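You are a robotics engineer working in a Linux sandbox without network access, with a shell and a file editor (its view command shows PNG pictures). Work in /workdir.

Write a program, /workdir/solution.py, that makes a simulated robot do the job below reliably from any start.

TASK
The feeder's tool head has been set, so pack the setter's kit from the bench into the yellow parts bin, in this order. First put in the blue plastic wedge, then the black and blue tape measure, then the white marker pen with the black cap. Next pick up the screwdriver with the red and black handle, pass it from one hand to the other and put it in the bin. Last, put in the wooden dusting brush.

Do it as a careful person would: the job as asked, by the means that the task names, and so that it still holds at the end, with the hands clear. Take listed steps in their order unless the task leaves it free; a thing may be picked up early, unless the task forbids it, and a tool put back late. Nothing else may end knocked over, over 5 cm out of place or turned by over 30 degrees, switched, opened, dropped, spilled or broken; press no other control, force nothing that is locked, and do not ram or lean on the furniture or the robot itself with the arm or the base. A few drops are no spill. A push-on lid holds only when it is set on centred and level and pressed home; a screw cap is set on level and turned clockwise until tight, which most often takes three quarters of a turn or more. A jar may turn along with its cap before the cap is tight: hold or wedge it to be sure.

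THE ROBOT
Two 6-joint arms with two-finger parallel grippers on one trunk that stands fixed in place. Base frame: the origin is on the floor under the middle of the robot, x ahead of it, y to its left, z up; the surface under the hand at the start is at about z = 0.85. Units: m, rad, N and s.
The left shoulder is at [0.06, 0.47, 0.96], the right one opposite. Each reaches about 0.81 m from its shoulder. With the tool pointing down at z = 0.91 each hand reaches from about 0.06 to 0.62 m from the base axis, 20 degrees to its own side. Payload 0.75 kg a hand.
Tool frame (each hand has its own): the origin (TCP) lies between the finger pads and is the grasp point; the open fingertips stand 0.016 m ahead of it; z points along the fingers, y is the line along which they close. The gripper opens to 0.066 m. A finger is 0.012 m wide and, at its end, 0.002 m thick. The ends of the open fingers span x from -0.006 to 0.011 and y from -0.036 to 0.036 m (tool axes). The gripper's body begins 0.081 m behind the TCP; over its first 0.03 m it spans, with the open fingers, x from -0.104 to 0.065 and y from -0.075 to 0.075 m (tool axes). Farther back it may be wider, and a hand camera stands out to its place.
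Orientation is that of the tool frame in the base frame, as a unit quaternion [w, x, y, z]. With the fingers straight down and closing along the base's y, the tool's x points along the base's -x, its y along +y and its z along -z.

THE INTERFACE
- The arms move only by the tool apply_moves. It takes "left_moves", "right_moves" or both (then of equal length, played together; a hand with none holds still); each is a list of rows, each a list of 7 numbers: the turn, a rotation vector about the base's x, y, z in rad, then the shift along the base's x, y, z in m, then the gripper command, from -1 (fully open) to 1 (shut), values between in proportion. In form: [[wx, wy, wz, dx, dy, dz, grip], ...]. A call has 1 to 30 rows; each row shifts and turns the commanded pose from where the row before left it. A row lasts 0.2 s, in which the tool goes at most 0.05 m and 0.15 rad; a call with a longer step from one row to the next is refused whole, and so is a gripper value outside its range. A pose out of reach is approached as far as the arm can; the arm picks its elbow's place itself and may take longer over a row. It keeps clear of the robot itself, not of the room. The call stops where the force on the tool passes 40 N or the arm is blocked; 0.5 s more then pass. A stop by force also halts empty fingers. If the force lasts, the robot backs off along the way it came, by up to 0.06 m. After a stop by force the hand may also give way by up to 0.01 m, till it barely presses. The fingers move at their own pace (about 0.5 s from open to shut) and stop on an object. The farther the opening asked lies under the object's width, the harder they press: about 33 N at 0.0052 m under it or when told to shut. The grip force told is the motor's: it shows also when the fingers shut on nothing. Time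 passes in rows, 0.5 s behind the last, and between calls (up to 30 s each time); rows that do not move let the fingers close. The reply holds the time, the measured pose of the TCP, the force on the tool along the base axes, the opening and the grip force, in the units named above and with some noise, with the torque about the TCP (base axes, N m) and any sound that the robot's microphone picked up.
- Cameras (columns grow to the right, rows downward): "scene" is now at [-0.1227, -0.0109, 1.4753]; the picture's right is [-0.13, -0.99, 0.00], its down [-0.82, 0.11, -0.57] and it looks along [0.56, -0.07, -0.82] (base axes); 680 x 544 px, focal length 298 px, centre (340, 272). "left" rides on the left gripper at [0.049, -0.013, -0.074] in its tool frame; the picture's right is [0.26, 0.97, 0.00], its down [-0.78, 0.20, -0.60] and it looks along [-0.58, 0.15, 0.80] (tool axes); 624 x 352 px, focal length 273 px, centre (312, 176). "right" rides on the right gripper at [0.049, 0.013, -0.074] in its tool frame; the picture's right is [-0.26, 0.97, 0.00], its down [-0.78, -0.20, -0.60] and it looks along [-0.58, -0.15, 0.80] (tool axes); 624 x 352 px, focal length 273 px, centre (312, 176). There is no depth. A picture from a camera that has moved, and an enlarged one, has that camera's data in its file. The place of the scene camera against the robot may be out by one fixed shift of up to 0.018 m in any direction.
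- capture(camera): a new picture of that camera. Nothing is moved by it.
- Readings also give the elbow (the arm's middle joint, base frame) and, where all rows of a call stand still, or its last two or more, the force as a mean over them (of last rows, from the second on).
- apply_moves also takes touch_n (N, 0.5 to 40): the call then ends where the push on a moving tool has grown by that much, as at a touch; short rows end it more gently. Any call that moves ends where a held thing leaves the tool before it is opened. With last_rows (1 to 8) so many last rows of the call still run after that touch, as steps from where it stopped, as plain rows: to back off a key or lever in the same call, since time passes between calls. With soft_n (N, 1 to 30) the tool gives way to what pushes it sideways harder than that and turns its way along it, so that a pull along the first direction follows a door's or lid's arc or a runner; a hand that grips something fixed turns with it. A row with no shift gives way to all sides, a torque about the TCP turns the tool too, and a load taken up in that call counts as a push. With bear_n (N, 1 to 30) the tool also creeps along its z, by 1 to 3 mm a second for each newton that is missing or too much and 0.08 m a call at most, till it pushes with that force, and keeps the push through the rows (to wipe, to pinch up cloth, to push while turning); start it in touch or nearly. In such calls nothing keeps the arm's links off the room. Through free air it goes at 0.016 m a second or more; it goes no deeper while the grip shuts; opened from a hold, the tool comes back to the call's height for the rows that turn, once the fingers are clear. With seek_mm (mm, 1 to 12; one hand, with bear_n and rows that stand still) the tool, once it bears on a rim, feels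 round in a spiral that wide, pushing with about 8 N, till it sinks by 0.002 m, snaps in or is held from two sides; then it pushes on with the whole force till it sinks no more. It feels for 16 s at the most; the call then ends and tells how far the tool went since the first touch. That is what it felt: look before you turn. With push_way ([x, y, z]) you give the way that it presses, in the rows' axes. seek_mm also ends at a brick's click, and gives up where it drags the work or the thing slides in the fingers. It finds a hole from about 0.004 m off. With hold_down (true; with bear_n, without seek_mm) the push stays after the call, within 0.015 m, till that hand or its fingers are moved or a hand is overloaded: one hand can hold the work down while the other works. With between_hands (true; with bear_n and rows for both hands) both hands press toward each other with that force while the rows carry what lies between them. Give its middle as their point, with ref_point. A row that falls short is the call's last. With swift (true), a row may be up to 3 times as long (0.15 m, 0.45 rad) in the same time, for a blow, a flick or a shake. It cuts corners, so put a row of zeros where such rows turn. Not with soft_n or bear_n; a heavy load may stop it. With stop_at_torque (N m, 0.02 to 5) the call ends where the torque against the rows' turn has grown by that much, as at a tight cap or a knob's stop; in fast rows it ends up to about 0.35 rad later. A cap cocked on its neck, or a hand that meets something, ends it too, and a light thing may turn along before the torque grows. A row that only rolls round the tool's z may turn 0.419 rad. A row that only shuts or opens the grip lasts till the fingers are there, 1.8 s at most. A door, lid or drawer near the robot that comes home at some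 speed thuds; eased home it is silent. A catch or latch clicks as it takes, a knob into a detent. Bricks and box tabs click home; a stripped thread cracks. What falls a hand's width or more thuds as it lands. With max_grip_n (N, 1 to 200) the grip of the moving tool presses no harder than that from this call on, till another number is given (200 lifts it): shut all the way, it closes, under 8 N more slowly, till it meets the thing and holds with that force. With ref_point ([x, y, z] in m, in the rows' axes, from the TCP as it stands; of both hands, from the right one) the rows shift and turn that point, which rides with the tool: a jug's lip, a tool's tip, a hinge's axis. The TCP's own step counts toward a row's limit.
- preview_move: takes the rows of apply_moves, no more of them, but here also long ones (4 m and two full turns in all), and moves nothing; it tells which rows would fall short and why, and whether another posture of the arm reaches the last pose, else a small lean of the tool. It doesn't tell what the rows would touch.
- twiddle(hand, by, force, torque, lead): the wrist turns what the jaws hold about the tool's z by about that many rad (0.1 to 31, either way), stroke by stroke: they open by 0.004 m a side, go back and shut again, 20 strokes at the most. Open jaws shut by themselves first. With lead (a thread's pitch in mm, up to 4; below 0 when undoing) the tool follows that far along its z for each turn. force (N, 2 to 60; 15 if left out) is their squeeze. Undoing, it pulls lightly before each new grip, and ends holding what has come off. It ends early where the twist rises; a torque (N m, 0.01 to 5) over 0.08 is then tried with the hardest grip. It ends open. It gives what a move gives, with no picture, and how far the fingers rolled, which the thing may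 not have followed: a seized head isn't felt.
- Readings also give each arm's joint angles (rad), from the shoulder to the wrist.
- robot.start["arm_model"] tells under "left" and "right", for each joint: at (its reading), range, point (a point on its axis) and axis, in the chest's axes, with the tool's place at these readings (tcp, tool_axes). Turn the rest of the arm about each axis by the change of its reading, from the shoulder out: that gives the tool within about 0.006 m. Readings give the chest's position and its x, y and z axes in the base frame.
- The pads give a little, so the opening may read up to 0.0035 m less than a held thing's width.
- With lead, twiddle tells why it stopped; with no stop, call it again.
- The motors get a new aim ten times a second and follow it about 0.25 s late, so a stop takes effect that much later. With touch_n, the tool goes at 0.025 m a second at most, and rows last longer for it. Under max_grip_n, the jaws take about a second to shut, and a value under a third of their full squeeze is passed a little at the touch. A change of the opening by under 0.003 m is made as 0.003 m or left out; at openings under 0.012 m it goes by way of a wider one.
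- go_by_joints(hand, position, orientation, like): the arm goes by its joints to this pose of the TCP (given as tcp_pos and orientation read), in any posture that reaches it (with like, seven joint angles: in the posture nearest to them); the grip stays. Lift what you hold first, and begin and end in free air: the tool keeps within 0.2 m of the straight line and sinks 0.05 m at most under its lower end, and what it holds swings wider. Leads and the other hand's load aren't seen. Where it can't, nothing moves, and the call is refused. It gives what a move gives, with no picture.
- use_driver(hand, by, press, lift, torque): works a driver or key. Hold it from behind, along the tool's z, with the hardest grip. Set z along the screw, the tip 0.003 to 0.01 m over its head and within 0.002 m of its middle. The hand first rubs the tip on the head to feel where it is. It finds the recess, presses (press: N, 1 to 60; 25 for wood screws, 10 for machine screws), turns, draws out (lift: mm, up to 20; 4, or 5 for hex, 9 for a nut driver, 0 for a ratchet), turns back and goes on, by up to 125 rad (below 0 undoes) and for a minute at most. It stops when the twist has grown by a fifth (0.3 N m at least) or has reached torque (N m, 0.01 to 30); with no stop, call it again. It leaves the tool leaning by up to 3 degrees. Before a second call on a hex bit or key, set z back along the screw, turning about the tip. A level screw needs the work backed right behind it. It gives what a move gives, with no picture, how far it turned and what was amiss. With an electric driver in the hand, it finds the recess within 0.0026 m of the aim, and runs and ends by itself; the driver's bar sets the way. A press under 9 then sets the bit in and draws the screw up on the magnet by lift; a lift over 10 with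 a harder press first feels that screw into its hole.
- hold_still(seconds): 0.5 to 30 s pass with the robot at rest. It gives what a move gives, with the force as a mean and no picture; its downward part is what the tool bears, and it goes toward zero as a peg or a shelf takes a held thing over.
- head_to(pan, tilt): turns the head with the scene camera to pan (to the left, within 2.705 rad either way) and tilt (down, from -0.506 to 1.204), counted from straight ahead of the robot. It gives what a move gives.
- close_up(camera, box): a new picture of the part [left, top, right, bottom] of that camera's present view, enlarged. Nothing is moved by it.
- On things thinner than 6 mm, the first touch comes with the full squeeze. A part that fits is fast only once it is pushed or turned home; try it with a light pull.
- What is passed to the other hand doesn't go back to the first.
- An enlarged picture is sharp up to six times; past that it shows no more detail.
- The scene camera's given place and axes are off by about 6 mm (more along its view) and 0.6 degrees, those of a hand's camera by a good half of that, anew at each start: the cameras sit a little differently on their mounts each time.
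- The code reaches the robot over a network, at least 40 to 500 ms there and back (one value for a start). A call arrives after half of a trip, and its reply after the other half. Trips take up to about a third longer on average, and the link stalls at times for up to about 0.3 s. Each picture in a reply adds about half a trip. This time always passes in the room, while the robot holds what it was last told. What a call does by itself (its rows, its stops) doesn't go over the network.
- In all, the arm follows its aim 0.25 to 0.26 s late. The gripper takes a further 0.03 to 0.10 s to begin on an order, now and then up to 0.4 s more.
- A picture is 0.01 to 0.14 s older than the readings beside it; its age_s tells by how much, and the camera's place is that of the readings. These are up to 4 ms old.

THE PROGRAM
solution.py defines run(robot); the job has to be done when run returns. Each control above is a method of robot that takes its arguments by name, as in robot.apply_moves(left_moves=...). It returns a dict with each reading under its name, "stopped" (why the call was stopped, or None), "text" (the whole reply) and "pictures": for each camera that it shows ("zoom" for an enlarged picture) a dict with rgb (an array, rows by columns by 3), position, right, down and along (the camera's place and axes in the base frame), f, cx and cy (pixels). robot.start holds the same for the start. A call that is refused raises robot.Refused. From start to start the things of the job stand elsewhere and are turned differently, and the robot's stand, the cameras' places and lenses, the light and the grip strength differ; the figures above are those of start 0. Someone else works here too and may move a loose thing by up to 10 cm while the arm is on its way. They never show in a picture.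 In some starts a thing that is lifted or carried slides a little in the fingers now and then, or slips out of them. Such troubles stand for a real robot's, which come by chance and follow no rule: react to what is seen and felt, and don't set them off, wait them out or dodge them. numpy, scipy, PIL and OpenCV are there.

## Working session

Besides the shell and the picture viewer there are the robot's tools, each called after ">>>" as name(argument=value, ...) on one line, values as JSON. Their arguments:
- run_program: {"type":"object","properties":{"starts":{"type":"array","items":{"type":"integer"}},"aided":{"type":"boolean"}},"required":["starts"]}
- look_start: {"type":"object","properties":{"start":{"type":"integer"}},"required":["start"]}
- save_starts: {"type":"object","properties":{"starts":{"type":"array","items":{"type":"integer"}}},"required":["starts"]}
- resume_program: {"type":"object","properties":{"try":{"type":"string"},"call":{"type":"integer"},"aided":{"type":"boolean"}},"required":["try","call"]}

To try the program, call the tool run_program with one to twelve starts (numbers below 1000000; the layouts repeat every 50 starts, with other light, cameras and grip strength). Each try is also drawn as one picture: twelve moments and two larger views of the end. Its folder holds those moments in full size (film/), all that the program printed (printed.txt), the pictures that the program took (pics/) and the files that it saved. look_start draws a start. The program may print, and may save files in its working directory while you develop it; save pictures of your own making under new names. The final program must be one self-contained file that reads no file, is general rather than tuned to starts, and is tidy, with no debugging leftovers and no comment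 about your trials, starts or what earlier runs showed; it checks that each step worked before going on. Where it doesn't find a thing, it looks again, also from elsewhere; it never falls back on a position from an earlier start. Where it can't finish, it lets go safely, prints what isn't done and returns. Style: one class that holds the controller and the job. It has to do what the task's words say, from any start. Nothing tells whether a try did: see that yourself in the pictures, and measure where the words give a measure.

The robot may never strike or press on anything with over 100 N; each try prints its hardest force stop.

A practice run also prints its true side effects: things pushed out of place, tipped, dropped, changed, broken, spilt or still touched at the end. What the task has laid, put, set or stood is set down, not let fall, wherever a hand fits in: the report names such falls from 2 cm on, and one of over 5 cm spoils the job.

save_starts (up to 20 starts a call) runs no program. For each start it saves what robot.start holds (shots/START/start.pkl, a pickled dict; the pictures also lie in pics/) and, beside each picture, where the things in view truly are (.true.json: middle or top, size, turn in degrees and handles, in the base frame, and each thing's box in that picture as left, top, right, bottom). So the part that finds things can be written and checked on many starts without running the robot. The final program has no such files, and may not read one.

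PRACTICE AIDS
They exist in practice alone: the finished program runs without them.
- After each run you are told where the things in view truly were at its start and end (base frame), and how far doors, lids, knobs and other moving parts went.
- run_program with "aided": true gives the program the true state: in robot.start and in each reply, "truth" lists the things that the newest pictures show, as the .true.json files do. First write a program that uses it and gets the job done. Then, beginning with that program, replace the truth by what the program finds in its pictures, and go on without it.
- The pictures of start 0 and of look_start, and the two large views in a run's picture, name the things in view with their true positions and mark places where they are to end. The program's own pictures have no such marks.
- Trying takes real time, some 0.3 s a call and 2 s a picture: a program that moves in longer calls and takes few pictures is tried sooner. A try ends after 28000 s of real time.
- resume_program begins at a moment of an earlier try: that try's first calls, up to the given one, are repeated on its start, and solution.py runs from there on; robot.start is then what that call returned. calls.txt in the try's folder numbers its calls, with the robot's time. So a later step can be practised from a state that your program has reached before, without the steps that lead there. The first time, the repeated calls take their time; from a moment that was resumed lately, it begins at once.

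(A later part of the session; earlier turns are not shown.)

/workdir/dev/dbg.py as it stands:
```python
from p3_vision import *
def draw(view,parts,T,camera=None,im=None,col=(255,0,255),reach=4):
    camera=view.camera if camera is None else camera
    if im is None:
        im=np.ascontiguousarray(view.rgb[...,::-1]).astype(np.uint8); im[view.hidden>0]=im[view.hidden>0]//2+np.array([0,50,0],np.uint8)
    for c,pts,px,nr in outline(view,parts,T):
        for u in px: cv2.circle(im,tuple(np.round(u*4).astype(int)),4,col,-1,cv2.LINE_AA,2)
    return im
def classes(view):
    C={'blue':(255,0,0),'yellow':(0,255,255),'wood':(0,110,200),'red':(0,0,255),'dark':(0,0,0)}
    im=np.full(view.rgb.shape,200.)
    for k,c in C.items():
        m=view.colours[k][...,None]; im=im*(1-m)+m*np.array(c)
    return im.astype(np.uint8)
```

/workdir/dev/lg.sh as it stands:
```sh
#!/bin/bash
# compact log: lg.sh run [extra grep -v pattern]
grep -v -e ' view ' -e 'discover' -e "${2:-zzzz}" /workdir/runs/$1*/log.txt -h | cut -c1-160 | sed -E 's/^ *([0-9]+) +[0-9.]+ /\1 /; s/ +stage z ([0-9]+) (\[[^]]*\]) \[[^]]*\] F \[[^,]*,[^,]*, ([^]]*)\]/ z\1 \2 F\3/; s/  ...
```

```bash
cd /workdir/dev; sed -n 400,800p p6_job.py
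```

```text
        self.locate("bin", views[-1])
        B, sightings = self.poses["bin"], []
        rests = [shifted(rest, 0.01 * UP) for rest in resting_poses(name)]
        for view in views:
            view.camera, view.hidden = self.camera(view, self.errors), np.ones_like(view.blind)
            paint(view.hidden, project(view, apply(B, BIN_MOUTH)), 0)
            view.hidden |= view.blind
            sightings.append(search(view, name, rests, [B[:2, 3]], [0.012, 0.012, 0.01, 0.15, 0.15, 0.12], strict=False))
        best = max(filter(None, sightings), key=lambda seen: seen.quality * seen.shown, default=None)
        if best is None or best.quality < 0.5 or best.shown < 0.4:
            return False
        self.packed[name] = inverse(B) @ settled(name, best.pose, self.bin_floor(set(self.packed) - {name}))
        return True

    def check_hold(self, hand):
        """Tells whether a hand still has its load, and measures how that now sits between the fingers."""
        if not self.holding(hand):
            return False
        held, view = self.held[hand], self.hand_view(hand)
        view.hidden, held.view = view.blind, view

        def fitted(guess, spread):
            return judge(view, held.name, fit(view, SHAPES[held.name], guess, spread, (30, 20, 14, 9, 7, 6), np.eye(4)))

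        best = fitted(held.gripped, HOLD_DOUBT)
        for slide, swing in ((0, 0), (0.015, 0), (-0.015, 0), (0, 0.25), (0, -0.25), (0, 0.6), (0, -0.6)):
            if best.quality < 0.8:
                seen = fitted(pose([slide, 0, 0], [0, swing, 0]) @ held.gripped, SLIP_DOUBT)
                if seen.quality > max(best.quality + 0.12, 0.5):
                    best, held.gripped = seen, seen.pose
        if best.quality > 0.4:
            held.hold = best.pose
        held.seen = best
        return True

    # ------------------------------------------------------------ planning

    def pit(self, name, width, margin=0.006):
        """What the planning of a placing needs to know of the bin and its contents."""
        B = self.poses["bin"]
        contents = [(other, B @ T) for other, T in [*self.packed.items(), *self.felt, *self.reserved]]
        return Record(pose=B, heights=np.maximum(relief([("bin", B)], margin), relief(contents, 0.002)),
                      inside=BIN_INSIDE - 0.003, gap=width + 0.008,
                      lowest=resting_poses(name)[0][2, 3] + BIN_FLOOR - BENCH,
                      aside={"wedge": 0.03, "tape": 0.25}.get(name, 0), lengthwise=0.005 * (name == "wedge"))

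    def plan_hold(self, hand, name, spans):
        """The hold, within one of these spans, with which a hand would best set a thing down in the bin."""
        pit = self.pit(name, width_between_fingers(name, fresh_hold(name, np.mean(spans), 0, 0)))

        def cost(along, pitch, flip, *place):
            return placing(hand, name, fresh_hold(name, along, pitch, flip), pit, *place)[1] + hold_cost(name, along, pitch)

        plans = [minimise(cost, [span, (-0.7, 0.7), (-1, 1)] + PLACE_RANGES, self.rng) for span in spans]
        best, total = min(plans, key=lambda plan: plan[1])
        hold = fresh_hold(name, *best[:3])
        T, _, fall = placing(hand, name, hold, pit, *best[3:, None])
        return Record(hand=hand, cost=total, hold=hold, fall=fall[0], let_go=T[0] @ hold)

    def lane_for_screwdriver(self):
        """Where the screwdriver will want to lie, which the tall tape measure should keep clear of."""
        taker = "right" if self.poses.get("screwdriver", PARKED["right"])[1, 3] > 0 else "left"
        P = self.plan_hold(taker, "screwdriver", HANDLE_ENDS).let_go
        return [("screwdriver", inverse(self.poses["bin"]) @ settled("screwdriver", P, self.bin_floor([])))]

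    def plan_grasp(self, hand, name):
        """The grasp that suits the thing's place on the bench and its way from there into the bin."""
        P, span, onward = self.poses[name], HOLDS[name].span, 0.0
        to_pass = name == "screwdriver" and hand != self.taker
        if to_pass:
            taking = self.plan_hold(OTHER[hand], name, HANDLE_ENDS)
            end = HANDLE_ENDS[0][0] if pinched(taking.hold) > np.mean(span) else HANDLE_ENDS[1][1]
            span, onward = (end - 0.001, end + 0.001), taking.cost
        width = width_between_fingers(name, grasp_poses(name, P, np.mean(span)[None], *np.zeros((3, 1)))[1][0])
        others = relief([(other, T) for other, T in self.poses.items() if other != name], 0.008)
        bench = Record(gap=min(width + 0.028, FULL_GAP), heights=np.maximum(others, relief([(name, P)], 0.004)))
        bench.cluttered, pit = np.maximum(bench.heights, CLUTTER), self.pit(name, width)

        def cost(along, pitch, roll, flip, *place):
            G, hold = grasp_poses(name, P, along, pitch, roll, flip)
            total = grasp_cost(hand, bench, G, roll) + hold_cost(name, along, pitch)
            return total + placing(hand, name, hold, pit, *place)[1] if place else total

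        ranges = [span, (-0.8, 0.8), (-0.45, 0.45), (-1, 1)]
        best, total = minimise(cost, ranges if to_pass else ranges + PLACE_RANGES, self.rng)
        if total > 0.12:
            best = minimise(cost, ranges, self.rng)[0]
        G, hold = (poses[0] for poses in grasp_poses(name, P, *best[:4, None]))
        return Record(hand=hand, cost=total + onward, onward=onward, on_thing=inverse(P) @ G, hold=hold, gap=bench.gap,
                      width=width_between_fingers(name, hold), possible=grasp_cost(hand, bench, G, 0) < 0.05,
                      planned_for={key: self.poses[key] for key in (name, "bin")}, best=best)

    def plan_placing(self, hand, margin, near=None):
        """The tool's pose for setting its load down in the bin; near is an earlier plan to stay close to."""
        held = self.held[hand]
        pit = self.pit(held.name, self.gap(hand) + 0.002, margin)
        ranges = PLACE_RANGES if near is None else near.best[:, None] + np.outer([0.012, 0.012, 0.15, 0.2, 0.15], [-1, 1])
        best, cost = minimise(lambda *place: placing(hand, held.name, held.hold, pit, *place)[1], ranges, self.rng,
                              rounds=60 if near is None else 25)
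        goal, _, fall = placing(hand, held.name, held.hold, pit, *best[:, None])
        return Record(best=best, cost=cost, goal=goal[0], fall=fall[0], pit=pit)

    def plan_setting_down(self, hand, taker):
        """The tool's pose for laying its load on a bare part of the bench where the taker can pick it up, or None."""
        held = self.held[hand]
        cells = np.dstack([CELLS, np.full(GRID_SIZE, BENCH)])
        bare = np.max([sample(view.colours["white"], project(view, cells)) for view in (self.scene, self.scene_view())], 0)
        bare = cv2.medianBlur((bare > 0.5).astype(np.uint8), 5) & (CELLS[..., 0] < 0.5)
        heights = np.maximum(widened(np.where(bare, BENCH, BENCH + 0.02).astype(np.float32), 0.015),
                             relief(self.poses.items(), 0.025))
        bench = Record(pose=np.eye(4), heights=heights, cluttered=np.maximum(heights, CLUTTER), inside=np.ones(2),
                       gap=FULL_GAP, lowest=resting_poses(held.name)[0][2, 3], aside=0, lengthwise=0)

        def cost(pitch, flip, x, y, yaw, slope, roll):
            G = pose(np.stack([x, y, 0 * x + BENCH + 0.012], -1)) @ about(2, yaw) @ gripping(np.zeros(3), pitch, flip)
            return (placing(hand, held.name, held.hold, bench, x, y, yaw, slope, roll)[1] + 0.1 * np.maximum(0.34 - x, 0)
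                    + 0.3 * grasp_cost(taker, bench, G, 0) + 0.01 * pitch ** 2 + 0.02 * roll ** 2 + 0.005 * np.abs(y))

        ranges = [(-0.6, 0.6), (-1, 1), (0.26, 0.48), (-0.45, 0.45), (-3.3, 3.3), (-0.3, 0.3), (-0.3, 0.3)]
        best, total = minimise(cost, ranges, self.rng)
        return placing(hand, held.name, held.hold, bench, *best[2:, None])[0][0] if total < 0.04 else None

    def plan_pass(self, giver):
        """Where the hands meet: the giver's pose, and the taker's pose on the screwdriver."""
        taker, hold = OTHER[giver], self.held[giver].hold
        gripped, here = pinched(hold), self.tool(giver)[:3, 3]
        spans = [(low, high) for low, high in ((-0.08, gripped - 0.038), (gripped + 0.038, -0.01)) if low < high]
        onward = self.plan_hold(taker, "screwdriver", spans)
        new_hold, rolls = onward.hold, np.radians(np.arange(0, 361, 10))
        room = room_between_hands(hold, new_hold, rolls)
        heights = np.maximum(relief(self.poses.items(), 0.03), CLUTTER)

        def meeting(x, y, z, yaw, slope, roll, between):
            S = pose(np.stack([x, y, z], -1)) @ about(2, yaw) @ about(1, slope) @ pose([0.05, 0, 0]) @ about(0, roll)
            return {giver: S @ inverse(hold), taker: S @ about(0, between) @ inverse(new_hold)}

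        def cost(x, y, z, yaw, slope, roll, between):
            poses = meeting(x, y, z, yaw, slope, roll, between)
            total = 3 * np.maximum(0.018 - np.interp(between, rolls, room), 0) + 0.02 * slope ** 2
            total += 0.1 * (z - BENCH) + 0.25 * np.maximum(0.36 - x, 0)
            total += 3 * np.maximum(0.04 - headroom(heights, poses[giver] @ hold, CLOUDS["screwdriver"]), 0)
            for hand, T in poses.items():
                total += strain(hand, T) + strain(hand, backed(T, 0.12)) + 0.02 * np.maximum(0.3 - joint_room(hand, T), 0)
                total += 3 * np.maximum(0.035 - headroom(heights, T, hand_cloud(FULL_GAP)), 0)
                total += 0.1 * np.maximum(0.4 + T[..., 1, 2] * np.sign(SHOULDER[hand][1]), 0)
                total += 0.3 * np.maximum(0.35 + T[..., 2, 2], 0)
            way = here + np.multiply.outer([0.4, 0.6, 0.8, 1, 1, 1], np.stack([x, y, z], -1) - here)
            over_bin = (BIN_INSIDE + 0.05 - np.abs(apply(inverse(self.poses["bin"]), way)[..., :2])).min(-1)
            return total + 0.06 * np.maximum(over_bin, 0).sum(0)

        ranges = [(0.28, 0.58), (-0.35, 0.35), (0.92, 1.15), (-3.2, 3.2), (-0.5, 0.5), (-3.2, 3.2), (0, 2 * np.pi)]
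        best, total = minimise(cost, ranges, self.rng)
        poses = meeting(*best)
        return Record(giver=poses[giver], on_thing=inverse(poses[giver] @ hold) @ poses[taker], onward=onward, cost=total, best=best)

    def choose_grasp(self, name):
        """The best grasp of either hand."""
        spans = {hand: np.linalg.norm(self.poses[name][:3, 3] - SHOULDER[hand]) for hand in OTHER}
        plans = []
        for hand in sorted(OTHER, key=lambda hand: (name == "screwdriver" and hand != self.taker, spans[hand])):
            if spans[hand] < 0.78 and not any(plan.cost < EASY_FALL for plan in plans):
                plans += [plan for plan in [self.plan_grasp(hand, name)] if plan.possible]
                if plans and name == "screwdriver" and self.taker:
                    break
        if not plans:
            raise RuntimeError(f"neither hand can get at the {KIT[name]}")
        return min(plans, key=lambda plan: plan.cost)

    # ------------------------------------------------------------ handling

    def take_up(self, hand, name, hold):
        """Notes a hand's load: how it was gripped, and how it was last seen to sit."""
        self.held[hand] = Record(name=name, gripped=hold, hold=hold)

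    def approach(self, name, plan):
        """Comes down over a thing with two looks at it. False if it or the bin isn't where the plan needs it."""
        hand = plan.hand
        top = apply(self.poses[name], CLOUDS[name])[:, 2].max()
        for aside, height in ((0.03, 0.1), (0.005, 0.04)):
            G = self.poses[name] @ plan.on_thing
            T, ahead = G, np.array([-aside, 0, top + height - G[2, 3]])
            for _ in range(3):
                T = within_reach(hand, shifted(T, G[:3, 3] - apply(T, [ahead])[0]))
            room = headroom(relief(self.poses.items(), 0.012), T, hand_cloud(FULL_GAP))
            self.travel(hand, within_reach(hand, shifted(T, max(0.015 - room, 0) * UP)), clearance=height / 4)
            if height > 0.05:
                self.locate("bin", self.bin_close_up())
            view = self.hand_view(hand)
            self.take_stock(view, name)
            if not self.locate(name, view) and name not in self.vouched:
                self.recheck(hand, name)
                return False
            if any(distance(self.poses[key], P) > 0.02 or angle_between(self.poses[key], P) > 0.2
                   for key, P in plan.planned_for.items()):
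                return False
        return True

    def pick(self, name):
        """Picks a thing up from the bench. Returns the hand that has it, or None."""
        if name not in self.poses:
            self.find(name)
        plan = self.choose_grasp(name)
        hand = plan.hand
        self.park(OTHER[hand])
        if hand not in self.practised:
            self.view_bin(hand, 3)
        self.open_to(hand, FULL_GAP)
        if not self.approach(name, plan):
            return None
        G = self.poses[name] @ plan.on_thing
        self.open_to(hand, plan.gap)
        self.follow(hand, [within_reach(hand, shifted(G, (self.tool(hand) - G)[2, 3] * UP), FULL_REACH)])
        if self.ease_to(hand, G) < 0.008:
            missed = (inverse(G) @ self.tool(hand))[:3, 3] * [1, 0, 1]
            self.open_to(hand, 0)
            if abs(self.gap(hand) - plan.width) < 0.009:
                self.take_up(hand, name, shifted(plan.hold, -missed))
                del self.poses[name]
                self.follow(hand, line(hand, self.tool(hand), within_reach(hand, shifted(G, 0.06 * UP)), 0.015))
                return hand if self.check_hold(hand) else None
            self.open_to(hand, plan.gap)
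        self.rise(hand)
        self.survey()
        return None

    def set_down(self, hand, taker):
        """Lays a hand's load on the bench, within the taker's reach. False if there is no place for it."""
        held, goal = self.held[hand], self.plan_setting_down(hand, taker)
        if goal is None:
            return False
        if self.travel(hand, within_reach(hand, shifted(goal, 0.05 * UP))) and self.check_hold(hand):
            lowest = apply(goal, self.outer_points(hand))[:, 2].min()
            self.ease_to(hand, within_reach(hand, shifted(goal, (BENCH + 0.001 - lowest) * UP), FULL_REACH))
            if self.holding(hand):
                self.poses[held.name] = settled(held.name, self.let_go(hand, self.gap(hand) + 0.02), relief([], 0))
                self.forget_place(held.name)
        return True

    def regrasp(self, hand, cost):
        """Lays a load down again if it would go into the bin clearly better with a fresh hold. True if it did."""
        name = self.held[hand].name
        if self.regrasps[name] == 0:
            return False
        hands = [hand] if name == "screwdriver" else OTHER
        best = min((self.plan_hold(taker, name, [HOLDS[name].span]) for taker in hands), key=lambda plan: plan.cost)
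        if best.cost > cost - 0.008:
            return False
        self.regrasps[name] -= 1
        return self.set_down(hand, OTHER[hand] if name == "screwdriver" and not self.taker else best.hand)

    def pass_on(self, giver):
        """Passes the screwdriver to the other hand. Returns that hand, or None."""
        taker, held = OTHER[giver], self.held[giver]
        self.park(taker)
        if taker not in self.practised:
            self.view_bin(taker, 3)
            self.park(taker)
        self.open_to(taker, FULL_GAP)
        for _ in range(4):
            plan, planned_hold, B = self.plan_pass(giver), held.hold, self.poses["bin"]
            if plan.onward.fall > 0.06 and self.regrasp(giver, plan.onward.cost) or not self.travel(giver, plan.giver):
                return None
            self.settle(giver, plan.giver, 0.005)
            self.locate("bin", self.bin_close_up())
            if not self.check_hold(giver):
                return None
            if (distance(held.hold, planned_hold) > 0.012 or angle_between(held.hold, planned_hold) > 0.2
                    or distance(self.poses["bin"], B) > 0.02):
                continue
            if self.reach_for_offer(taker, plan.on_thing):
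                self.take_up(taker, held.name, inverse(plan.on_thing))
                self.held[giver], self.taker = None, taker
                self.open_to(giver, FULL_GAP)
                self.draw_back(giver, 0.12)
                self.park(giver)
                return taker if self.check_hold(taker) else None
            self.open_to(taker, FULL_GAP)
            self.draw_back(taker, 0.1)
            self.park(taker)
            if not self.holding(giver):
                return None
        raise RuntimeError("the screwdriver can't be passed to the other hand")

    def reach_for_offer(self, taker, on_thing):
        """Grips what the other hand holds out, after a close look at it. True if the fingers have it."""
        giver = OTHER[taker]
        held = self.held[giver]
        offered = self.tool(giver) @ held.hold
        self.travel(taker, backed(offered @ on_thing, 0.12))
        self.follow(taker, [backed(offered @ on_thing, 0.05)])
        self.settle(taker, backed(offered @ on_thing, 0.05))
        view = self.hand_view(taker)
        view.camera, view.hidden = self.camera(view, self.errors), view.blind
        for _, points in finger_shape(self.gap(giver), whole=True):
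            paint(view.hidden, project(view, apply(self.tool(giver), before_lens(view, self.tool(giver), points))))
        seen = held.offer = sight(view, held.name, offered, [0.005, 0.005, 0.005, 0.03, 0.03, 0.03])
        goal = (seen.pose if seen.quality > 0.4 else offered) @ on_thing
        self.settle(taker, backed(goal, 0.04))
        if not self.holding(giver) or self.ease_to(taker, goal) > 0.008:
            return False
        self.open_to(taker, 0)
        return 0.02 < self.gap(taker) < 0.04

    def put_in(self, hand):
        """Sets a hand's load down in the bin. False if the load was lost, or laid on the bench for a better hold."""
        held, self.felt = self.held[hand], []
        for attempt in range(7):
            margin = 0.006 + 0.0005 * attempt
            plan = self.plan_placing(hand, margin)
            if (plan.fall > EASY_FALL or plan.cost > 0.08) and self.regrasp(hand, plan.cost):
                return False
            if plan.cost > 0.15:
                break
            if not self.travel(hand, self.aloft(hand, plan.goal)) or not self.check_hold(hand):
                return False
            if not self.locate("bin", self.bin_close_up(), held.view):
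                self.park(hand)
                if not self.locate("bin", self.bin_close_up()):
                    self.survey()
                continue
            final = self.plan_placing(hand, margin, near=plan)
            over = self.aloft(hand, final.goal)
            if final.cost > plan.cost + 0.012 or distance(over, self.tool(hand)) > 0.05:
                continue
            self.follow(hand, [over])
            self.settle(hand, over)
            short = self.ease_to(hand, final.goal)
            if short > 0.004:
                self.follow(hand, [shifted(self.tool(hand), 0.001 * UP)])
            if not self.check_hold(hand):
                return False
            self.locate("bin", self.bin_close_up())
            P, in_bin = self.tool(hand) @ held.hold, inverse(self.poses["bin"])
            within = np.all(np.abs(apply(in_bin @ P, CLOUDS[held.name])[:, :2]) < BIN_INSIDE + 0.012)
            allowed = max(SAFE_FALL, final.fall + 0.006) + 0.01 * max(attempt - 2, 0)
            if within and P[2, 3] - final.pit.lowest < allowed:
                floor = self.bin_floor(self.packed)
                self.packed[held.name] = in_bin @ settled(held.name, self.let_go(hand, final.pit.gap), floor)
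                return True
            if within and short > 0.004:
                self.felt.append((held.name, in_bin @ shifted(P, -np.ptp(CLOUDS[held.name][:, 2]) * UP)))
            self.rise(hand)
            if not self.check_hold(hand):
                return False
        raise RuntimeError(f"the {KIT[held.name]} doesn't go into the bin")

    def let_go(self, hand, gap):
        """Opens the fingers just so far and draws the hand away. Returns the pose in which the load was let go."""
        P = self.tool(hand) @ self.held[hand].hold
        self.open_to(hand, gap)
        self.held[hand] = None
        self.draw_back(hand, 0.03)
        self.rise(hand)
        return P

    def pack(self, name):
        """Gets one thing into the bin, starting over from wherever it is after a step that failed."""
        self.reserved = self.lane_for_screwdriver() if name == "tape" else []
        for _ in range(12):
            hand = next((hand for hand in OTHER if self.held[hand]), None) or self.pick(name)
            if hand and name == "screwdriver" and hand != self.taker:
                hand = self.pass_on(hand)
            if hand and self.put_in(hand):
                if self.inspect(hand, name) or not self.survey(name):
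                    return
                del self.packed[name]
            for hand in OTHER:
                if self.held[hand] and not self.holding(hand):
                    self.held[hand] = None
                    self.open_to(hand, FULL_GAP)
                    if not self.survey(name) and self.inspect(hand, name):
                        print(f"The {KIT[name]} slipped out of the fingers into the bin.")
                        return
        raise RuntimeError(f"the {KIT[name]} keeps getting away")

    def run(self):
        try:
            for hand in OTHER:
                self.reset_command(hand)
                self.park(hand)
            self.readings = self.robot.head_to(pan=0.0, tilt=0.85)
            self.scene = self.scene_view()
            if not self.discover(self.scene, "bin", BENCH_TILES):
                self.find("bin")
            self.survey("wedge", "brush", "screwdriver", "marker", "tape")
            for name in KIT:
                self.pack(name)
        except (RuntimeError, self.robot.Refused) as trouble:
            print(f"Stopped: {trouble}. Not packed:", ", ".join(KIT[name] for name in KIT if name not in self.packed))
            for hand in OTHER:
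                if self.holding(hand):
                    self.set_down(hand, hand)
        for hand in OTHER:
            self.park(hand)


def run(robot):
    KitPacker(robot).run()
```

```bash
cd /workdir/dev; cat debug.py; cat ev.sh vi.sh sv.py; cat mock.py
```

```text
from p6_job import *
#---8<---

import pickle, time, traceback
np.set_printoptions(precision=3, suppress=True, linewidth=200)
SHORT={'pile wedge':'wedge','parts bin':'bin','tape measure':'tape','marker pen':'marker','cross screwdriver':'screwdriver','dusting brush':'brush'}
def mm(v): return np.round(np.asarray(v)*1000).astype(int)
def dg(v): return np.round(np.degrees(v),1)
class Spy:
    def __init__(s,robot): s.r=robot; s.start=robot.start; s.Refused=robot.Refused; s.truth={}; s.n=0; s.pics=[]; s.log=None; s.fresh=[]
    def __getattr__(s,k):
        f=getattr(s.r,k)
        def g(**kw):
            o=f(**kw); s.n+=1
            t=o.get('truth')
            if t and o.get('pictures'):
                t=t['things'] if isinstance(t,dict) else t
                s.fresh=[SHORT[x['name']] for x in t if x['name'] in SHORT]
                s.truth.update({SHORT[x['name']]:x for x in t if x['name'] in SHORT})
            if o.get('pictures'): s.pic=list(o['pictures'].values())[0]
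            if o.get('stopped'): s.log('   stop:',o['stopped'][:90])
            for l in o.get('text','').splitlines():
                if any(w in l for w in('sound','heard','short','thud')): s.log('   text:',l[:150])
            return o
        return g
_sight,_fit,_judge=sight,fit,judge
class Debug(KitPacker):
    def __init__(s,robot):
        s.lines=[]; s.views=[]; robot.log=s.log
        super().__init__(robot)
        global judge
        def judge(view,name,seen,strict=False):
            seen=_judge(view,name,seen,strict)
            if hasattr(view,'rec'): view.rec['seen'].append((name,view.camera.copy(),seen.guess,seen.pose,seen.quality,seen.shown,np.packbits(view.hidden>0)))
            return seen
    def log(s,*a): s.lines.append('%3d %5.1f '%(s.robot.n,s.readings['t'])+' '.join(str(x) for x in a))
    def keep(s,v,tag):
        p=dict(s.robot.pic); p['rgb']=cv2.imencode('.jpg',np.ascontiguousarray(p['rgb'][...,::-1]),[1,97,cv2.IMWRITE_JPEG_SAMPLING_FACTOR,cv2.IMWRITE_JPEG_SAMPLING_FACTOR_444])[1]
        v.rec=dict(pic=p,tag=tag,n=s.robot.n,seen=[],truth=dict(s.robot.truth),camera=s.camera(v,s.errors),mount=s.mounts.get(v.source),gap={h:s.gap(h) for h in OTHER},errors=s.errors.copy(),source=v.source,joints=getattr(v,'joints',None),given=getattr(v,'given',None),poses=dict(s.poses),packed=dict(s.packed),held={h:(x.name,x.hold) for h,x in s.held.items() if x},tools={h:s.tool(h) for h in OTHER},blind=np.packbits(v.blind>0))
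        s.views.append(v.rec); s.log('view',len(s.views)-1,tag); return v
    def hand_view(s,h): return s.keep(super().hand_view(h),h)
    def scene_view(s,points=None): return s.keep(super().scene_view(points),'scene')
    def err(s,n):
        t=s.robot.truth.get(n)
        if not t or n not in s.poses: return ''
        return 'err %s %.1f'%(mm(s.poses[n][:2,3]-t['centre'][:2]),(np.degrees(heading(s.poses[n]))-t['yaw']+90)%180-90)
    def fuse(s,view,name,seen):
        ok=super().fuse(view,name,seen)
        s.log('  fuse',name,'q%.2f sh%.2f chi%.0f'%(seen.quality,seen.shown,seen.surprise),'' if ok else 'REJECT',s.err(name)); return ok
    def discover(s,view,name,places):
        ok=super().discover(view,name,places); s.log('  discover',name,ok); return ok
    def plan_hold(s,h,n,spans):
        p=super().plan_hold(h,n,spans); s.log('PLAN hold',h,n,'c%d fall %d'%(mm(p.cost),mm(p.fall)),'at',mm(pinched(p.hold))); return p
    def plan_setting_down(s,h,t):
        T=super().plan_setting_down(h,t); s.log('PLAN SETDOWN',h,t,None if T is None else T[:3,3]); return T
    def inspect(s,h,n):
        b=s.packed.get(n); ok=super().inspect(h,n); t=s.robot.truth.get(n); B=s.poses['bin']
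        def e(T): P=B@T; return '%s %.0f sl%.0f'%(mm(P[:3,3]-t['centre']),(np.degrees(heading(P))-t['yaw']+90)%180-90,np.degrees(np.arcsin(P[2,0])))
        s.log('INSPECT',n,ok,*(['before',e(b) if b is not None else '','after',e(s.packed[n]) if n in s.packed else '','true',t['centre'],t.get('tilt')] if t else [])); return ok
    def plan_grasp(s,h,n):
        p=super().plan_grasp(h,n); s.log('PLAN grasp',h,n,'c%d'%mm(p.cost),p.possible,mm(p.best[:1]),dg(p.best[1:3]),mm(p.best[4:6]),dg(p.best[6:])); return p
    def plan_placing(s,h,m,near=None):
        p=super().plan_placing(h,m,near); s.log('PLAN place',h,'c%d fall %d'%(mm(p.cost),mm(p.fall)),mm(p.best[:2]),dg(p.best[2:]),'z',mm(p.goal[2,3]),'tilt',dg(np.arccos(-p.goal[2,2]))); return p
    def plan_pass(s,g):
        p=super().plan_pass(g); s.log('PLAN pass c%d'%mm(p.cost),p.best[:3],dg(p.best[3:]),'giver at',mm(pinched(s.held[g].hold)),'taker at',mm(pinched(inverse(p.on_thing)))); return p
    easing=False
    def follow(s,h,path):
        ok=super().follow(h,path)
        if s.easing: s.log('      stage z',mm(path[-1][2,3]),mm((s.tool(h)-path[-1])[:3,3]),dg(turn_between(path[-1],s.tool(h))),'F',s.readings[h+'_force'],'lag',mm((s.reported(h)-forward(h,s.commands[h]))[2,3]),'d',mm(stretch(h,path[-1])))
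        return ok
    def ease_to(s,h,goal):
        s.easing=True; d=super().ease_to(h,goal); s.easing=False; s.log('ease',h,mm((s.tool(h)-goal)[:3,3]),dg(turn_between(goal,s.tool(h))),'F',s.readings[h+'_force']); return d
    def open_to(s,h,g):
        super().open_to(h,g)
        if g<FULL_GAP: s.log('grip',h,mm(g),'->',round(s.gap(h)*1000,1),s.readings[h+'_finger_force'])
    def check_hold(s,h):
        b=s.held[h].hold if s.held[h] else None; ok=super().check_hold(h)
        if ok:
            x=s.held[h]; D=x.seen.pose@inverse(b); s.log('hold',x.name,'q%.2f'%x.seen.quality,'moved',mm(D[:3,3]),dg(turn_between(b,x.seen.pose)),'gap',round(s.gap(h)*1000,1),s.holderr(h))
        else: s.log('LOST',h)
        return ok
    def holderr(s,h):
        x=s.held[h]; t=s.robot.truth.get(x.name); P=s.tool(h)@x.hold
        if not t or x.name not in s.robot.fresh: return ''
        return 'ERR %s yaw %.0f slope %.0f/%s'%(mm(s.tool(h)[:3,:3].T@(P[:3,3]-t['centre'])),(np.degrees(heading(P))-t['yaw']+90)%180-90,np.degrees(np.arcsin(P[2,0])),t.get('tilt'))
    def reach_for_offer(s,t,on):
        P=super().reach_for_offer(t,on); o=s.held[OTHER[t]].offer; s.log('offer q%.2f'%o.quality,mm((o.pose-o.guess)[:3,3]),dg(turn_between(o.guess,o.pose))); return P
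    def travel(s,h,goal,**k):
        ok=super().travel(h,goal,**k)
        if not ok or distance(s.tool(h),goal)>.025: s.log('TRAVEL',h,ok,mm((s.tool(h)-goal)[:3,3]))
        return ok
    def let_go(s,h,gap):
        x=s.held[h]; P=s.tool(h)@x.hold
        s.log('RELEASE',x.name,'lowest',mm(apply(P,CLOUDS[x.name])[:,2].min()-BIN_FLOOR),'middle',mm(P[2,3]-s.pit(x.name,0).lowest),'balance',mm(apply(P,[[HOLDS[x.name].balance,0,0]])[0,2]-s.pit(x.name,0).lowest))
        return super().let_go(h,gap)
    def pick(s,n): s.log('PICK',n); return super().pick(n)
    def find(s,n): s.log('FIND',n); return super().find(n)
    def survey(s,*n): s.log('SURVEY',*n); return super().survey(*n)
def run(robot):
    d=Debug(Spy(robot)); t0=time.process_time()
    try: d.run()
    except Exception: d.log(traceback.format_exc()); print(traceback.format_exc()[-600:])
    d.log('errors',dg(d.errors[:12]),mm(d.errors[12:15]),'mount',d.mount_match,'cpu',time.process_time()-t0)
    open('log.txt','w').write('\n'.join(d.lines)+'\n'); pickle.dump(d.views,open('log.pkl','wb'))
    print('packed',len(d.packed),*['%s %d'%(k.lower(),sum(k in l for l in d.lines)) for k in ('PICK','LOST','SETDOWN','stop:')],'cpu %d'%(time.process_time()-t0))
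#!/bin/bash
# events only
/workdir/dev/lg.sh $1 'fuse.*chi[0-9] \|fuse.*chi[12][0-9] \|stage\|grip .* [1-9][0-9] ->\|ease [a-z]* \[ *-\?[0-3] \+-\?[0-3] \+-\?[0-3]\]\|errors\|hold [a-z]* q\(1\|0.[6-9]\).*moved \[ *-\?[0-2] \+-\?[0-2] \+-\?[0-2]\]\|grip [a-z]* 0 \|PLAN hold'"${2:+\\|$2}" | cut -c1-${3:-120}
#!/bin/bash
# list the views: call:index+camera
grep -h -e ' view ' -e RELEASE /workdir/runs/$1/log.txt | awk '{if($3=="view") printf "%s:%s%s ", $1,$4,substr($5,1,1); else printf "\n[%s] ",$4}'; echo
"""sv.py run idx[,idx..] [cols] [width] [c] -> tmp/a.png ; draws best sighting per name"""
import sys,pickle,glob
from dbg import *
def load_view(r):
    p=dict(r['pic']); p['rgb']=cv2.imdecode(p['rgb'],1)[...,::-1]
    v=make_view(p); v.camera=r['camera']; h,w=v.blind.shape
    v.blind=np.unpackbits(r['blind'])[:h*w].reshape(h,w); v.hidden=v.blind.copy(); v.raw=p['rgb']
    return v
def views(run): return pickle.load(open(glob.glob('/workdir/runs/%s*/log.pkl'%run)[0],'rb'))
if __name__=='__main__':
    V=views(sys.argv[1]); idx=[int(i) for i in sys.argv[2].split(',')]
    cols=int(sys.argv[3]) if len(sys.argv)>3 else 2; W=int(sys.argv[4]) if len(sys.argv)>4 else 624
    opt=sys.argv[5] if len(sys.argv)>5 else ''
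    ims=[]
    for i in idx:
        r=V[i]; v=load_view(r)
        im=classes(v) if 'c' in opt else np.ascontiguousarray(v.raw[...,::-1])
        if 'b' in opt: im=np.clip(255*(im/255.)**0.6,0,255).astype(np.uint8)
        best={}
        for s in r['seen']:
            if s[0] not in best or s[4]>best[s[0]][4]: best[s[0]]=s
        txt='%d %s '%(i,r['tag'])
        for n,s in best.items():
            if s[5]<0.1 or 'n' in opt: continue
            v.camera=s[1]; im=draw(v,SHAPES[n],s[3],im=im,col=(255,0,255) if s[4]>.58 else (0,0,255))
            if 'g' in opt: im=draw(v,SHAPES[n],s[2],im=im,col=(0,255,0))
            txt+='%s%.2f '%(n[:3],s[4])
        if 'h' in opt:
            cs,_=cv2.findContours(v.blind,cv2.RETR_LIST,cv2.CHAIN_APPROX_NONE); cv2.drawContours(im,cs,-1,(0,200,0),1)
        im=cv2.resize(im,(W,round(im.shape[0]*W/im.shape[1])),interpolation=cv2.INTER_AREA)
        cv2.putText(im,txt,(3,14),0,.45,(0,255,255),1); ims.append(im)
    rows=[]
    for k in range(0,len(ims),cols):
        row=ims[k:k+cols]; h=max(i.shape[0] for i in row)
        row=[np.pad(i,((0,h-i.shape[0]),(0,0),(0,0))) for i in row]; row+=[row[0]*0]*(cols-len(row)); rows.append(np.hstack(row))
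    cv2.imwrite('/workdir/tmp/a.png',np.vstack(rows))
"""mock.py layout [slip=name:nth] [move=name:dx:dy:call] : kinematic stand-in for the robot"""
import sys,os,pickle,json,glob
sys.path.insert(0,'/workdir'); sys.dont_write_bytecode=True
import solution as S
from solution import *
from common import truth,true_pose
LONG={v:k for k,v in S.SHORT.items()}
COL=dict(yellow=(220,185,60),blue=(50,100,190),case=(35,35,40),dark=(30,30,30),white=(235,235,235),red=(180,50,50),steel=(130,130,130),wood=(195,150,105))
DRAW=dict(SHAPES); DRAW['tape']=SHAPES['tape'][:1]+[('blue',SHAPES['tape'][1][1]+[0,y,0]*np.array(1)*0) for y in(0,)]+[('blue',SHAPES['tape'][2][1])]
def layout(s):
    T={}
    for f in glob.glob(f'/workdir/shots/{s}/**/*.true.json',recursive=True): T.update(truth(json.load(open(f))))
    return {n:true_pose(n,t) for n,t in T.items()}
class Mock:
    class Refused(Exception): pass
    def __init__(s,n,opts):
        st=pickle.load(open(f'/workdir/shots/{n}/start.pkl','rb')); s.W=layout(n); s.opts=opts
        for k,v in dict(tape=(.4,-.25),marker=(.35,.3),screwdriver=(.38,-.38),brush=(.52,.3),wedge=(.42,.2)).items():
            if k not in s.W: s.W[k]=pose([*v,0])@resting_poses(k)[0]
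        if 'bin' in opts: x,y,a=map(float,opts['bin'].split(':')); s.W['bin']=pose([x,y,0],[0,0,np.radians(a)])@resting_poses('bin')[0]
        s.cmd={}; s.T={}; s.g={}; s.mount={}; s.hold={}; s.t=0; s.n=0; s.carry={}; s.inbin=[]; s.notes=[]
        for h in OTHER:
            w,x,y,z=st[h+'_orientation']; s.T[h]=s.cmd[h]=pose(st[h+'_tcp_pos'],Rotation.from_quat([x,y,z,w]).as_rotvec()); s.g[h]=.066
            s.mount[h]=inverse(s.T[h])@camera_pose(st['pictures'][h]); s.hold[h]=None
        a=.85; s.scene=camera_pose(dict(position=[-.11,0,1.48],right=[0,-1,0],down=[-np.sin(a),0,-np.cos(a)],along=[np.cos(a),0,-np.sin(a)]))
        s.start=s.read(); s.start['pictures']={h:s.pic(h) for h in OTHER}
    def read(s,stopped=None):
        r=dict(t=s.t,stopped=stopped,text='',pictures={})
        for h in OTHER:
            x,y,z,w=Rotation.from_matrix(s.T[h][:3,:3]).as_quat()
            r.update({h+'_tcp_pos':s.T[h][:3,3].tolist(),h+'_orientation':[w,x,y,z],h+'_force':[0,0,0],h+'_finger_gap':s.g[h],h+'_finger_force':0,h+'_joint angles':[0]*7})
        return r
    def truth(s): return [dict(name=LONG[n],centre=P[:3,3].round(3).tolist(),yaw=np.degrees(heading(P))) for n,P in s.W.items()]
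    def pic(s,c,box=None):
        if c=='scene':
            C,f,w,h,cx,cy=s.scene,298.,680,544,340.,272.
            if box: k=680/(box[2]-box[0]); f*=k; cx=(cx-box[0])*k; cy=(cy-box[1])*k
        else: C,f,w,h,cx,cy=s.T[c]@s.mount[c],273.,624,352,312.,176.
        v=Record(camera=C,f=f,centre=np.array([cx,cy])-.5); im=np.full((h,w,3),70,np.uint8); I=np.eye(4)
        def dr(T,p,col):
            p=before_lens(v,T,p)
            if len(p)>2: paint(im,project(v,apply(T,p)),col)
        dr(I,block((.2,.95),(-.8,.8),[BENCH]),(185,185,185))
        things=sorted(s.W,key=lambda n:-np.linalg.norm(s.W[n][:3,3]-C[:3,3]))
        for n in things:
            if n in s.inbin: continue
            parts=sorted(DRAW[n],key=lambda p:-np.linalg.norm(apply(s.W[n],p[1]).mean(0)-C[:3,3]))
            if n=='tape': parts=DRAW[n][:1]+[('blue',SHAPES[n][1][1]*[.6,0,.6]+[0,.0168*np.sign((inverse(s.W[n])@C)[1,3]),0]),DRAW[n][2]]
            for col,p in parts: dr(s.W[n],p,COL[col])
            if n=='bin':
                keep=im.copy(); m=np.zeros((h,w),np.uint8); paint(m,project(v,apply(s.W[n],BIN_MOUTH)))
                for k in s.inbin:
                    for col,p in DRAW[k][:1 if k=='tape' else None][::-1 if k=='brush' else 1]: dr(s.W[k],p,COL[col])
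                im[m==0]=keep[m==0]
        for hd in OTHER:
            for col,p in finger_shape(s.g[hd],True)+(HAND_BODY if hd!=c else []): dr(s.T[hd],p,COL[col])
        if c!='scene' and s.hold[c]:
            n=s.hold[c][0]
            for col,p in sorted(DRAW[n],key=lambda p:-np.linalg.norm(apply(s.W[n],p[1]).mean(0)-C[:3,3])): dr(s.W[n],p,COL['case' if n=='tape' else col])
        return dict(rgb=im,position=C[:3,3],right=C[:3,0],down=C[:3,1],along=C[:3,2],f=f,cx=cx,cy=cy)
    def capture(s,camera): return dict(pictures={camera:s.pic(camera)},truth=s.truth())
    def close_up(s,camera,box): return dict(pictures={'zoom':s.pic(camera,box)},truth=s.truth())
    def head_to(s,**k): return s.read()
    def go_by_joints(s,hand,**k): s.cmd[hand]=s.T[hand]; return s.read()
    def drop(s,h,how):
        n=s.hold[h][0]; s.hold[h]=None
        if any(x and x[0]==n for x in s.hold.values()): return
        P=s.W[n]; ins=np.all(np.abs((inverse(s.W['bin'])@P)[:2,3])<BIN_INSIDE)
        if how=='slip' and 'rest' in s.opts: P=pose(P[:3,3],[0,0,heading(P)])@about(0,np.radians(float(s.opts['rest'])))
        s.W[n]=settled(n,P,relief([(k,s.W[k]) for k in s.inbin],0,BIN_FLOOR if ins else BENCH))
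        if ins: s.inbin.append(n)
        s.notes.append('%s:%s%s %s fall%d'%(n[:3],how,h[0],'bin' if ins else 'bench',1000*(P[2,3]-s.W[n][2,3])))
    def apply_moves(s,**k):
        (key,rows),=k.items(); h=key[:-6]; s.n+=1; assert 1<=len(rows)<=30
        if 'move' in s.opts:
            n,dx,dy,c=s.opts['move'].split(':')
            if s.n==int(c):
                for q in [n]+(s.inbin if n=='bin' else []): s.W[q]=shifted(s.W[q],[float(dx),float(dy),0])
        for r in rows:
            r=np.array(r); s.t+=.2
            if np.linalg.norm(r[:3])>.15 or np.linalg.norm(r[3:6])>.05 or abs(r[6])>1: raise s.Refused('row %s'%r)
            q0=joints_for(h,s.cmd[h]); s.cmd[h]=shifted(pivot(s.cmd[h],r[:3]),r[3:6]); q=joints_for(h,s.cmd[h])
            c=joints_for(h,s.T[h]); lo,hi=q-lead(h,q,1),q-lead(h,q,-1); s.T[h]=forward(h,np.clip(c,lo,hi))
            if s.hold[h]:
                n=s.hold[h][0]; s.W[n]=s.T[h]@s.hold[h][1]
                if np.abs(r[:6]).max()>0: s.carry[n]=s.carry.get(n,0)+1
                if s.opts.get('slip')=='%s:%d'%(n,s.carry.get(n,0)): s.opts.pop('slip'); s.drop(h,'slip'); s.g[h]=0; return s.read('left the tool')
            want=.033*(1-r[6])
            if s.hold[h] and want>s.g[h]+.002: s.drop(h,'put')
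            if not s.hold[h] and want<s.g[h]:
                for n,P in s.W.items():
                    H=inverse(s.T[h])@P; pts=apply(H,CLOUDS[n])
                    if n!='bin' and np.hypot(pts[:,0],pts[:,2]-PINCH).min()<.02 and abs(H[1,3])<.015:
                        w=width_between_fingers(n,H)
                        if want<w: s.hold[h]=(n,H); s.g[h]=w-.001
            if not s.hold[h]: s.g[h]=want
        return s.read()
if __name__=='__main__':
    os.makedirs('/workdir/runs/m%s'%sys.argv[1],exist_ok=True); os.chdir('/workdir/runs/m%s'%sys.argv[1])
    m=Mock(int(sys.argv[1]),dict(a.split('=') for a in sys.argv[2:])); S.run(m); print(sys.argv[1:],*m.notes,sep=' | ')
```

```bash
cd /workdir/dev; for r in 017_start5 017_start7 017_start4 017_start6 017_start9 017_start13; do echo == $r; grep -h -e INSPECT -e RELEASE ../runs/$r/log.txt | cut -c1-170; done; ./vi.sh 017_start5
```

```text
== 017_start5
 58  89.8 RELEASE wedge lowest 10 middle 26 balance 30
 70 123.1 INSPECT wedge True before [-2 -8  0] -0 sl0 after [-3 -1 -8] 0 sl10 true [0.51, 0.044, 0.865] 0
120 194.2 RELEASE tape lowest 22 middle 35 balance 35
131 219.1 INSPECT tape True before [-3  0  3] 2 sl2 after [-94  53  22] -78 sl-9 true [0.557, 0.013, 0.89] 9
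192 282.2 RELEASE marker lowest 0 middle 33 balance 33
204 313.4 INSPECT marker True before [-32  10  11] -1 sl2 after [-4 -4  5] -1 sl2 true [0.53, 0.026, 0.867] 161
280 419.2 RELEASE screwdriver lowest -3 middle -5 balance -1
333 479.8 RELEASE screwdriver lowest -2 middle -4 balance -1
401 547.0 RELEASE screwdriver lowest 0 middle 39 balance 57
412 573.9 INSPECT screwdriver True before [-3 -7  9] -3 sl-15 after [-5 -3 67] -2 sl31 true [0.495, 0.041, 0.875] 152
440 609.9 RELEASE brush lowest -2 middle -2 balance -2
490 681.0 RELEASE brush lowest -3 middle 1 balance 1
558 754.6 RELEASE brush lowest 15 middle 56 balance 56
569 781.3 INSPECT brush True before [-4 -6 51] -10 sl34 after [-1 -5 -5] 4 sl-5 true [0.509, 0.009, 0.911] 39
== 017_start7
 58  81.7 RELEASE wedge lowest 2 middle 20 balance 24
 69 107.2 INSPECT wedge True before [6 7 0] 0 sl0 after [ 3  6 -8] 1 sl10 true [0.442, 0.078, 0.865] 0
124 189.4 RELEASE tape lowest 18 middle 25 balance 25
135 214.0 INSPECT tape True before [-19   4  18] -22 sl-8 after [-38 -35  15] 30 sl-10 true [0.439, 0.092, 0.88] 72
177 257.6 RELEASE marker lowest 19 middle 24 balance 24
188 284.8 INSPECT marker True before [ -8  16 -18] -2 sl0 after [ 31  -7 -15] -42 sl17 true [0.464, 0.046, 0.897] 35
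250 353.3 RELEASE screwdriver lowest 9 middle 38 balance 53
261 379.8 INSPECT screwdriver True before [-31 -52   6] -29 sl-20 after [  3   0 -20] 2 sl-6 true [0.482, 0.127, 0.886] 60
308 431.3 RELEASE brush lowest -3 middle -3 balance -3
363 496.3 RELEASE brush lowest -2 middle -1 balance -1
407 541.6 RELEASE brush lowest 32 middle 37 balance 37
419 573.8 INSPECT brush True before [-7 -6 -3] -7 sl25 after [3 5 2] -0 sl-32 true [0.447, 0.1, 0.909] 16
== 017_start4
 55 104.1 RELEASE wedge lowest 1 middle 19 balance 24
 67 141.5 INSPECT wedge True before [-4 -9  0] 4 sl0 after [-7 -5 -8] -0 sl10 true [0.395, 0.012, 0.865] 0
118 232.0 RELEASE tape lowest 1 middle 2 balance 2
129 266.4 INSPECT tape True before [-22  -4   1] 0 sl0 after [-12  -3   1] 2 sl0 true [0.517, 0.023, 0.887] 1
168 321.3 RELEASE marker lowest -1 middle 6 balance 6
180 357.9 INSPECT marker True before [-17   6   5] 3 sl-3 after [-5 -3 32] -2 sl31 true [0.451, -0.016, 0.864] 93
242 449.6 RELEASE screwdriver lowest 5 middle 21 balance 32
254 487.5 INSPECT screwdriver True before [ 2  0 20] -11 sl-2 after [-6 -5 16] -2 sl9 true [0.415, -0.039, 0.87] 158
291 539.4 RELEASE brush lowest 2 middle 15 balance 15
303 576.3 INSPECT brush True before [-8 -3  3] -0 sl-11 after [-4 -4  7] 1 sl-9 true [0.39, 0.014, 0.892] 10
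== 017_start6
 64 107.9 RELEASE wedge lowest -2 middle 16 balance 20
 75 136.6 INSPECT wedge True before [ 2 -6  0] 1 sl0 after [0 6 0] -1 sl0 true [0.451, 0.043, 0.865] 0
129 213.6 RELEASE tape lowest -2 middle 2 balance 2
141 246.9 INSPECT tape True before [-7  6  1] -2 sl0 after [-1 -1  1] -0 sl0 true [0.449, -0.055, 0.887] 1
179 288.8 RELEASE marker lowest 4 middle 16 balance 16
190 316.4 INSPECT marker True before [19 58  5] 5 sl-3 after [-2 -1 15] -0 sl-3 true [0.448, 0.009, 0.869] 34
254 404.0 RELEASE screwdriver lowest 1 middle 13 balance 23
265 428.9 INSPECT screwdriver True before [3 2 9] 2 sl1 after [ 1  0 14] 1 sl7 true [0.481, 0.02, 0.875] 138
305 470.0 RELEASE brush lowest 17 middle 35 balance 35
316 494.4 INSPECT brush True before [-1  9 23] -4 sl-2 after [ 3  2 23] 0 sl-3 true [0.443, 0.039, 0.898] 20
== 017_start9
 42  80.5 RELEASE wedge lowest -3 middle 2 balance 3
 93 156.4 RELEASE wedge lowest 0 middle 17 balance 21
105 190.4 INSPECT wedge True before [0 1 0] 0 sl0 after [ 0  0 -8] -0 sl10 true [0.497, -0.064, 0.865] 0
151 248.9 RELEASE tape lowest -4 middle 3 balance 3
162 274.8 INSPECT tape True before [33 11 14] -5 sl0 after [-99  12  36] 85 sl10 true [0.556, -0.088, 0.874] 82
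189 307.9 RELEASE marker lowest -3 middle -4 balance -4
243 385.7 RELEASE marker lowest -2 middle 16 balance 16
255 417.5 INSPECT marker True before [ -1 -34   4] -37 sl-3 after [4 1 0] 2 sl0 true [0.549, -0.033, 0.863] 179
322 500.3 RELEASE screwdriver lowest -1 middle 47 balance 69
334 530.9 INSPECT screwdriver True before [ 17 -10  37] 11 sl-34 after [ 1  3 48] -2 sl-38 true [0.508, -0.044, 0.875] 163
362 569.2 RELEASE brush lowest -3 middle 0 balance 0
410 622.9 RELEASE brush lowest 28 middle 37 balance 37
421 650.9 INSPECT brush True before [-2  3  8] -0 sl-28 after [ 36  -6 -23] 4 sl13 true [0.548, -0.067, 0.913] 8
== 017_start13
 43  79.0 RELEASE wedge lowest -1 middle -1 balance -1
 93 146.7 RELEASE wedge lowest -1 middle 18 balance 22
104 175.1 INSPECT wedge True before [ 1 -4  0] -1 sl0 after [ 0 -3 -8] -1 sl10 true [0.499, -0.108, 0.865] 0
154 241.0 RELEASE tape lowest 14 middle 25 balance 25
165 266.9 INSPECT tape True before [ 8 -1  5] 4 sl-21 after [70 54 -1] 83 sl-10 true [0.441, -0.138, 0.899] 30
194 306.9 RELEASE marker lowest 0 middle 2 balance 2
254 366.5 RELEASE marker lowest 0 middle 15 balance 15
265 395.3 INSPECT marker True before [-8  6 45] -9 sl23 after [ 5 -3  0] -1 sl0 true [0.53, -0.133, 0.863] 18
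333 481.6 RELEASE screwdriver lowest 2 middle 54 balance 76
345 511.4 INSPECT screwdriver True before [-5  6 48] -7 sl-38 after [ 1 -7 70] -3 sl-3 true [0.495, -0.05, 0.874] 74
371 547.3 RELEASE brush lowest -3 middle -3 balance -3
414 597.2 RELEASE brush lowest 2 middle 33 balance 33
425 626.1 INSPECT brush True before [ 3 -9 98] -2 sl-14 after [ 1 -7 98] -0 sl13 true [0.453, -0.101, 0.877] 0
6:0s 7:1s 8:2s 11:3l 14:4l 17:5l 20:6s 21:7l 23:8l 35:9l 38:10l 39:11s 57:12l 58:13s 
[wedge] 65:14l 68:15l 70:16s 73:17r 76:18r 79:19r 82:20s 83:21r 85:22r 98:23r 100:24r 101:25s 119:26r 120:27s 
[tape] 126:28r 129:29r 131:30s 134:31s 135:32l 137:33l 148:34l 150:35l 151:36s 167:37l 168:38s 170:39l 172:40l 173:41s 191:42l 192:43s 
[marker] 199:44l 202:45l 204:46s 207:47s 208:48r 210:49r 225:50r 228:51s 229:52r 234:53l 249:54l 251:55l 252:56s 268:57l 269:58s 271:59l 272:60s 274:61l 
[screwdriver] 286:62s 287:63l 289:64l 301:65l 303:66l 304:67s 321:68l 322:69s 324:70l 325:71s 327:72l 
[screwdriver] 339:73s 340:74l 342:75l 354:76l 356:77l 357:78s 375:79l 376:80s 378:81l 380:82l 381:83s 400:84l 401:85s 
[screwdriver] 407:86l 410:87l 412:88s 415:89s 416:90l 418:91l 430:92l 431:93s 433:94l 
[brush] 447:95s 448:96r 450:97r 462:98r 465:99r 466:100s 478:101r 479:102s 481:103r 482:104s 484:105r 
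[brush] 496:106s 497:107r 499:108r 511:109r 513:110r 514:111s 530:112r 531:113s 533:114r 535:115r 536:116s 557:117r 558:118s 
[brush] 564:119r 567:120r 569:121s 
```

```bash
cd /workdir/dev; python3 sv.py 017_start5 14,15,16,28,29,30,44,45,46,86,87,88,119,120,121 3 520 n
```

```text
(no output)
```

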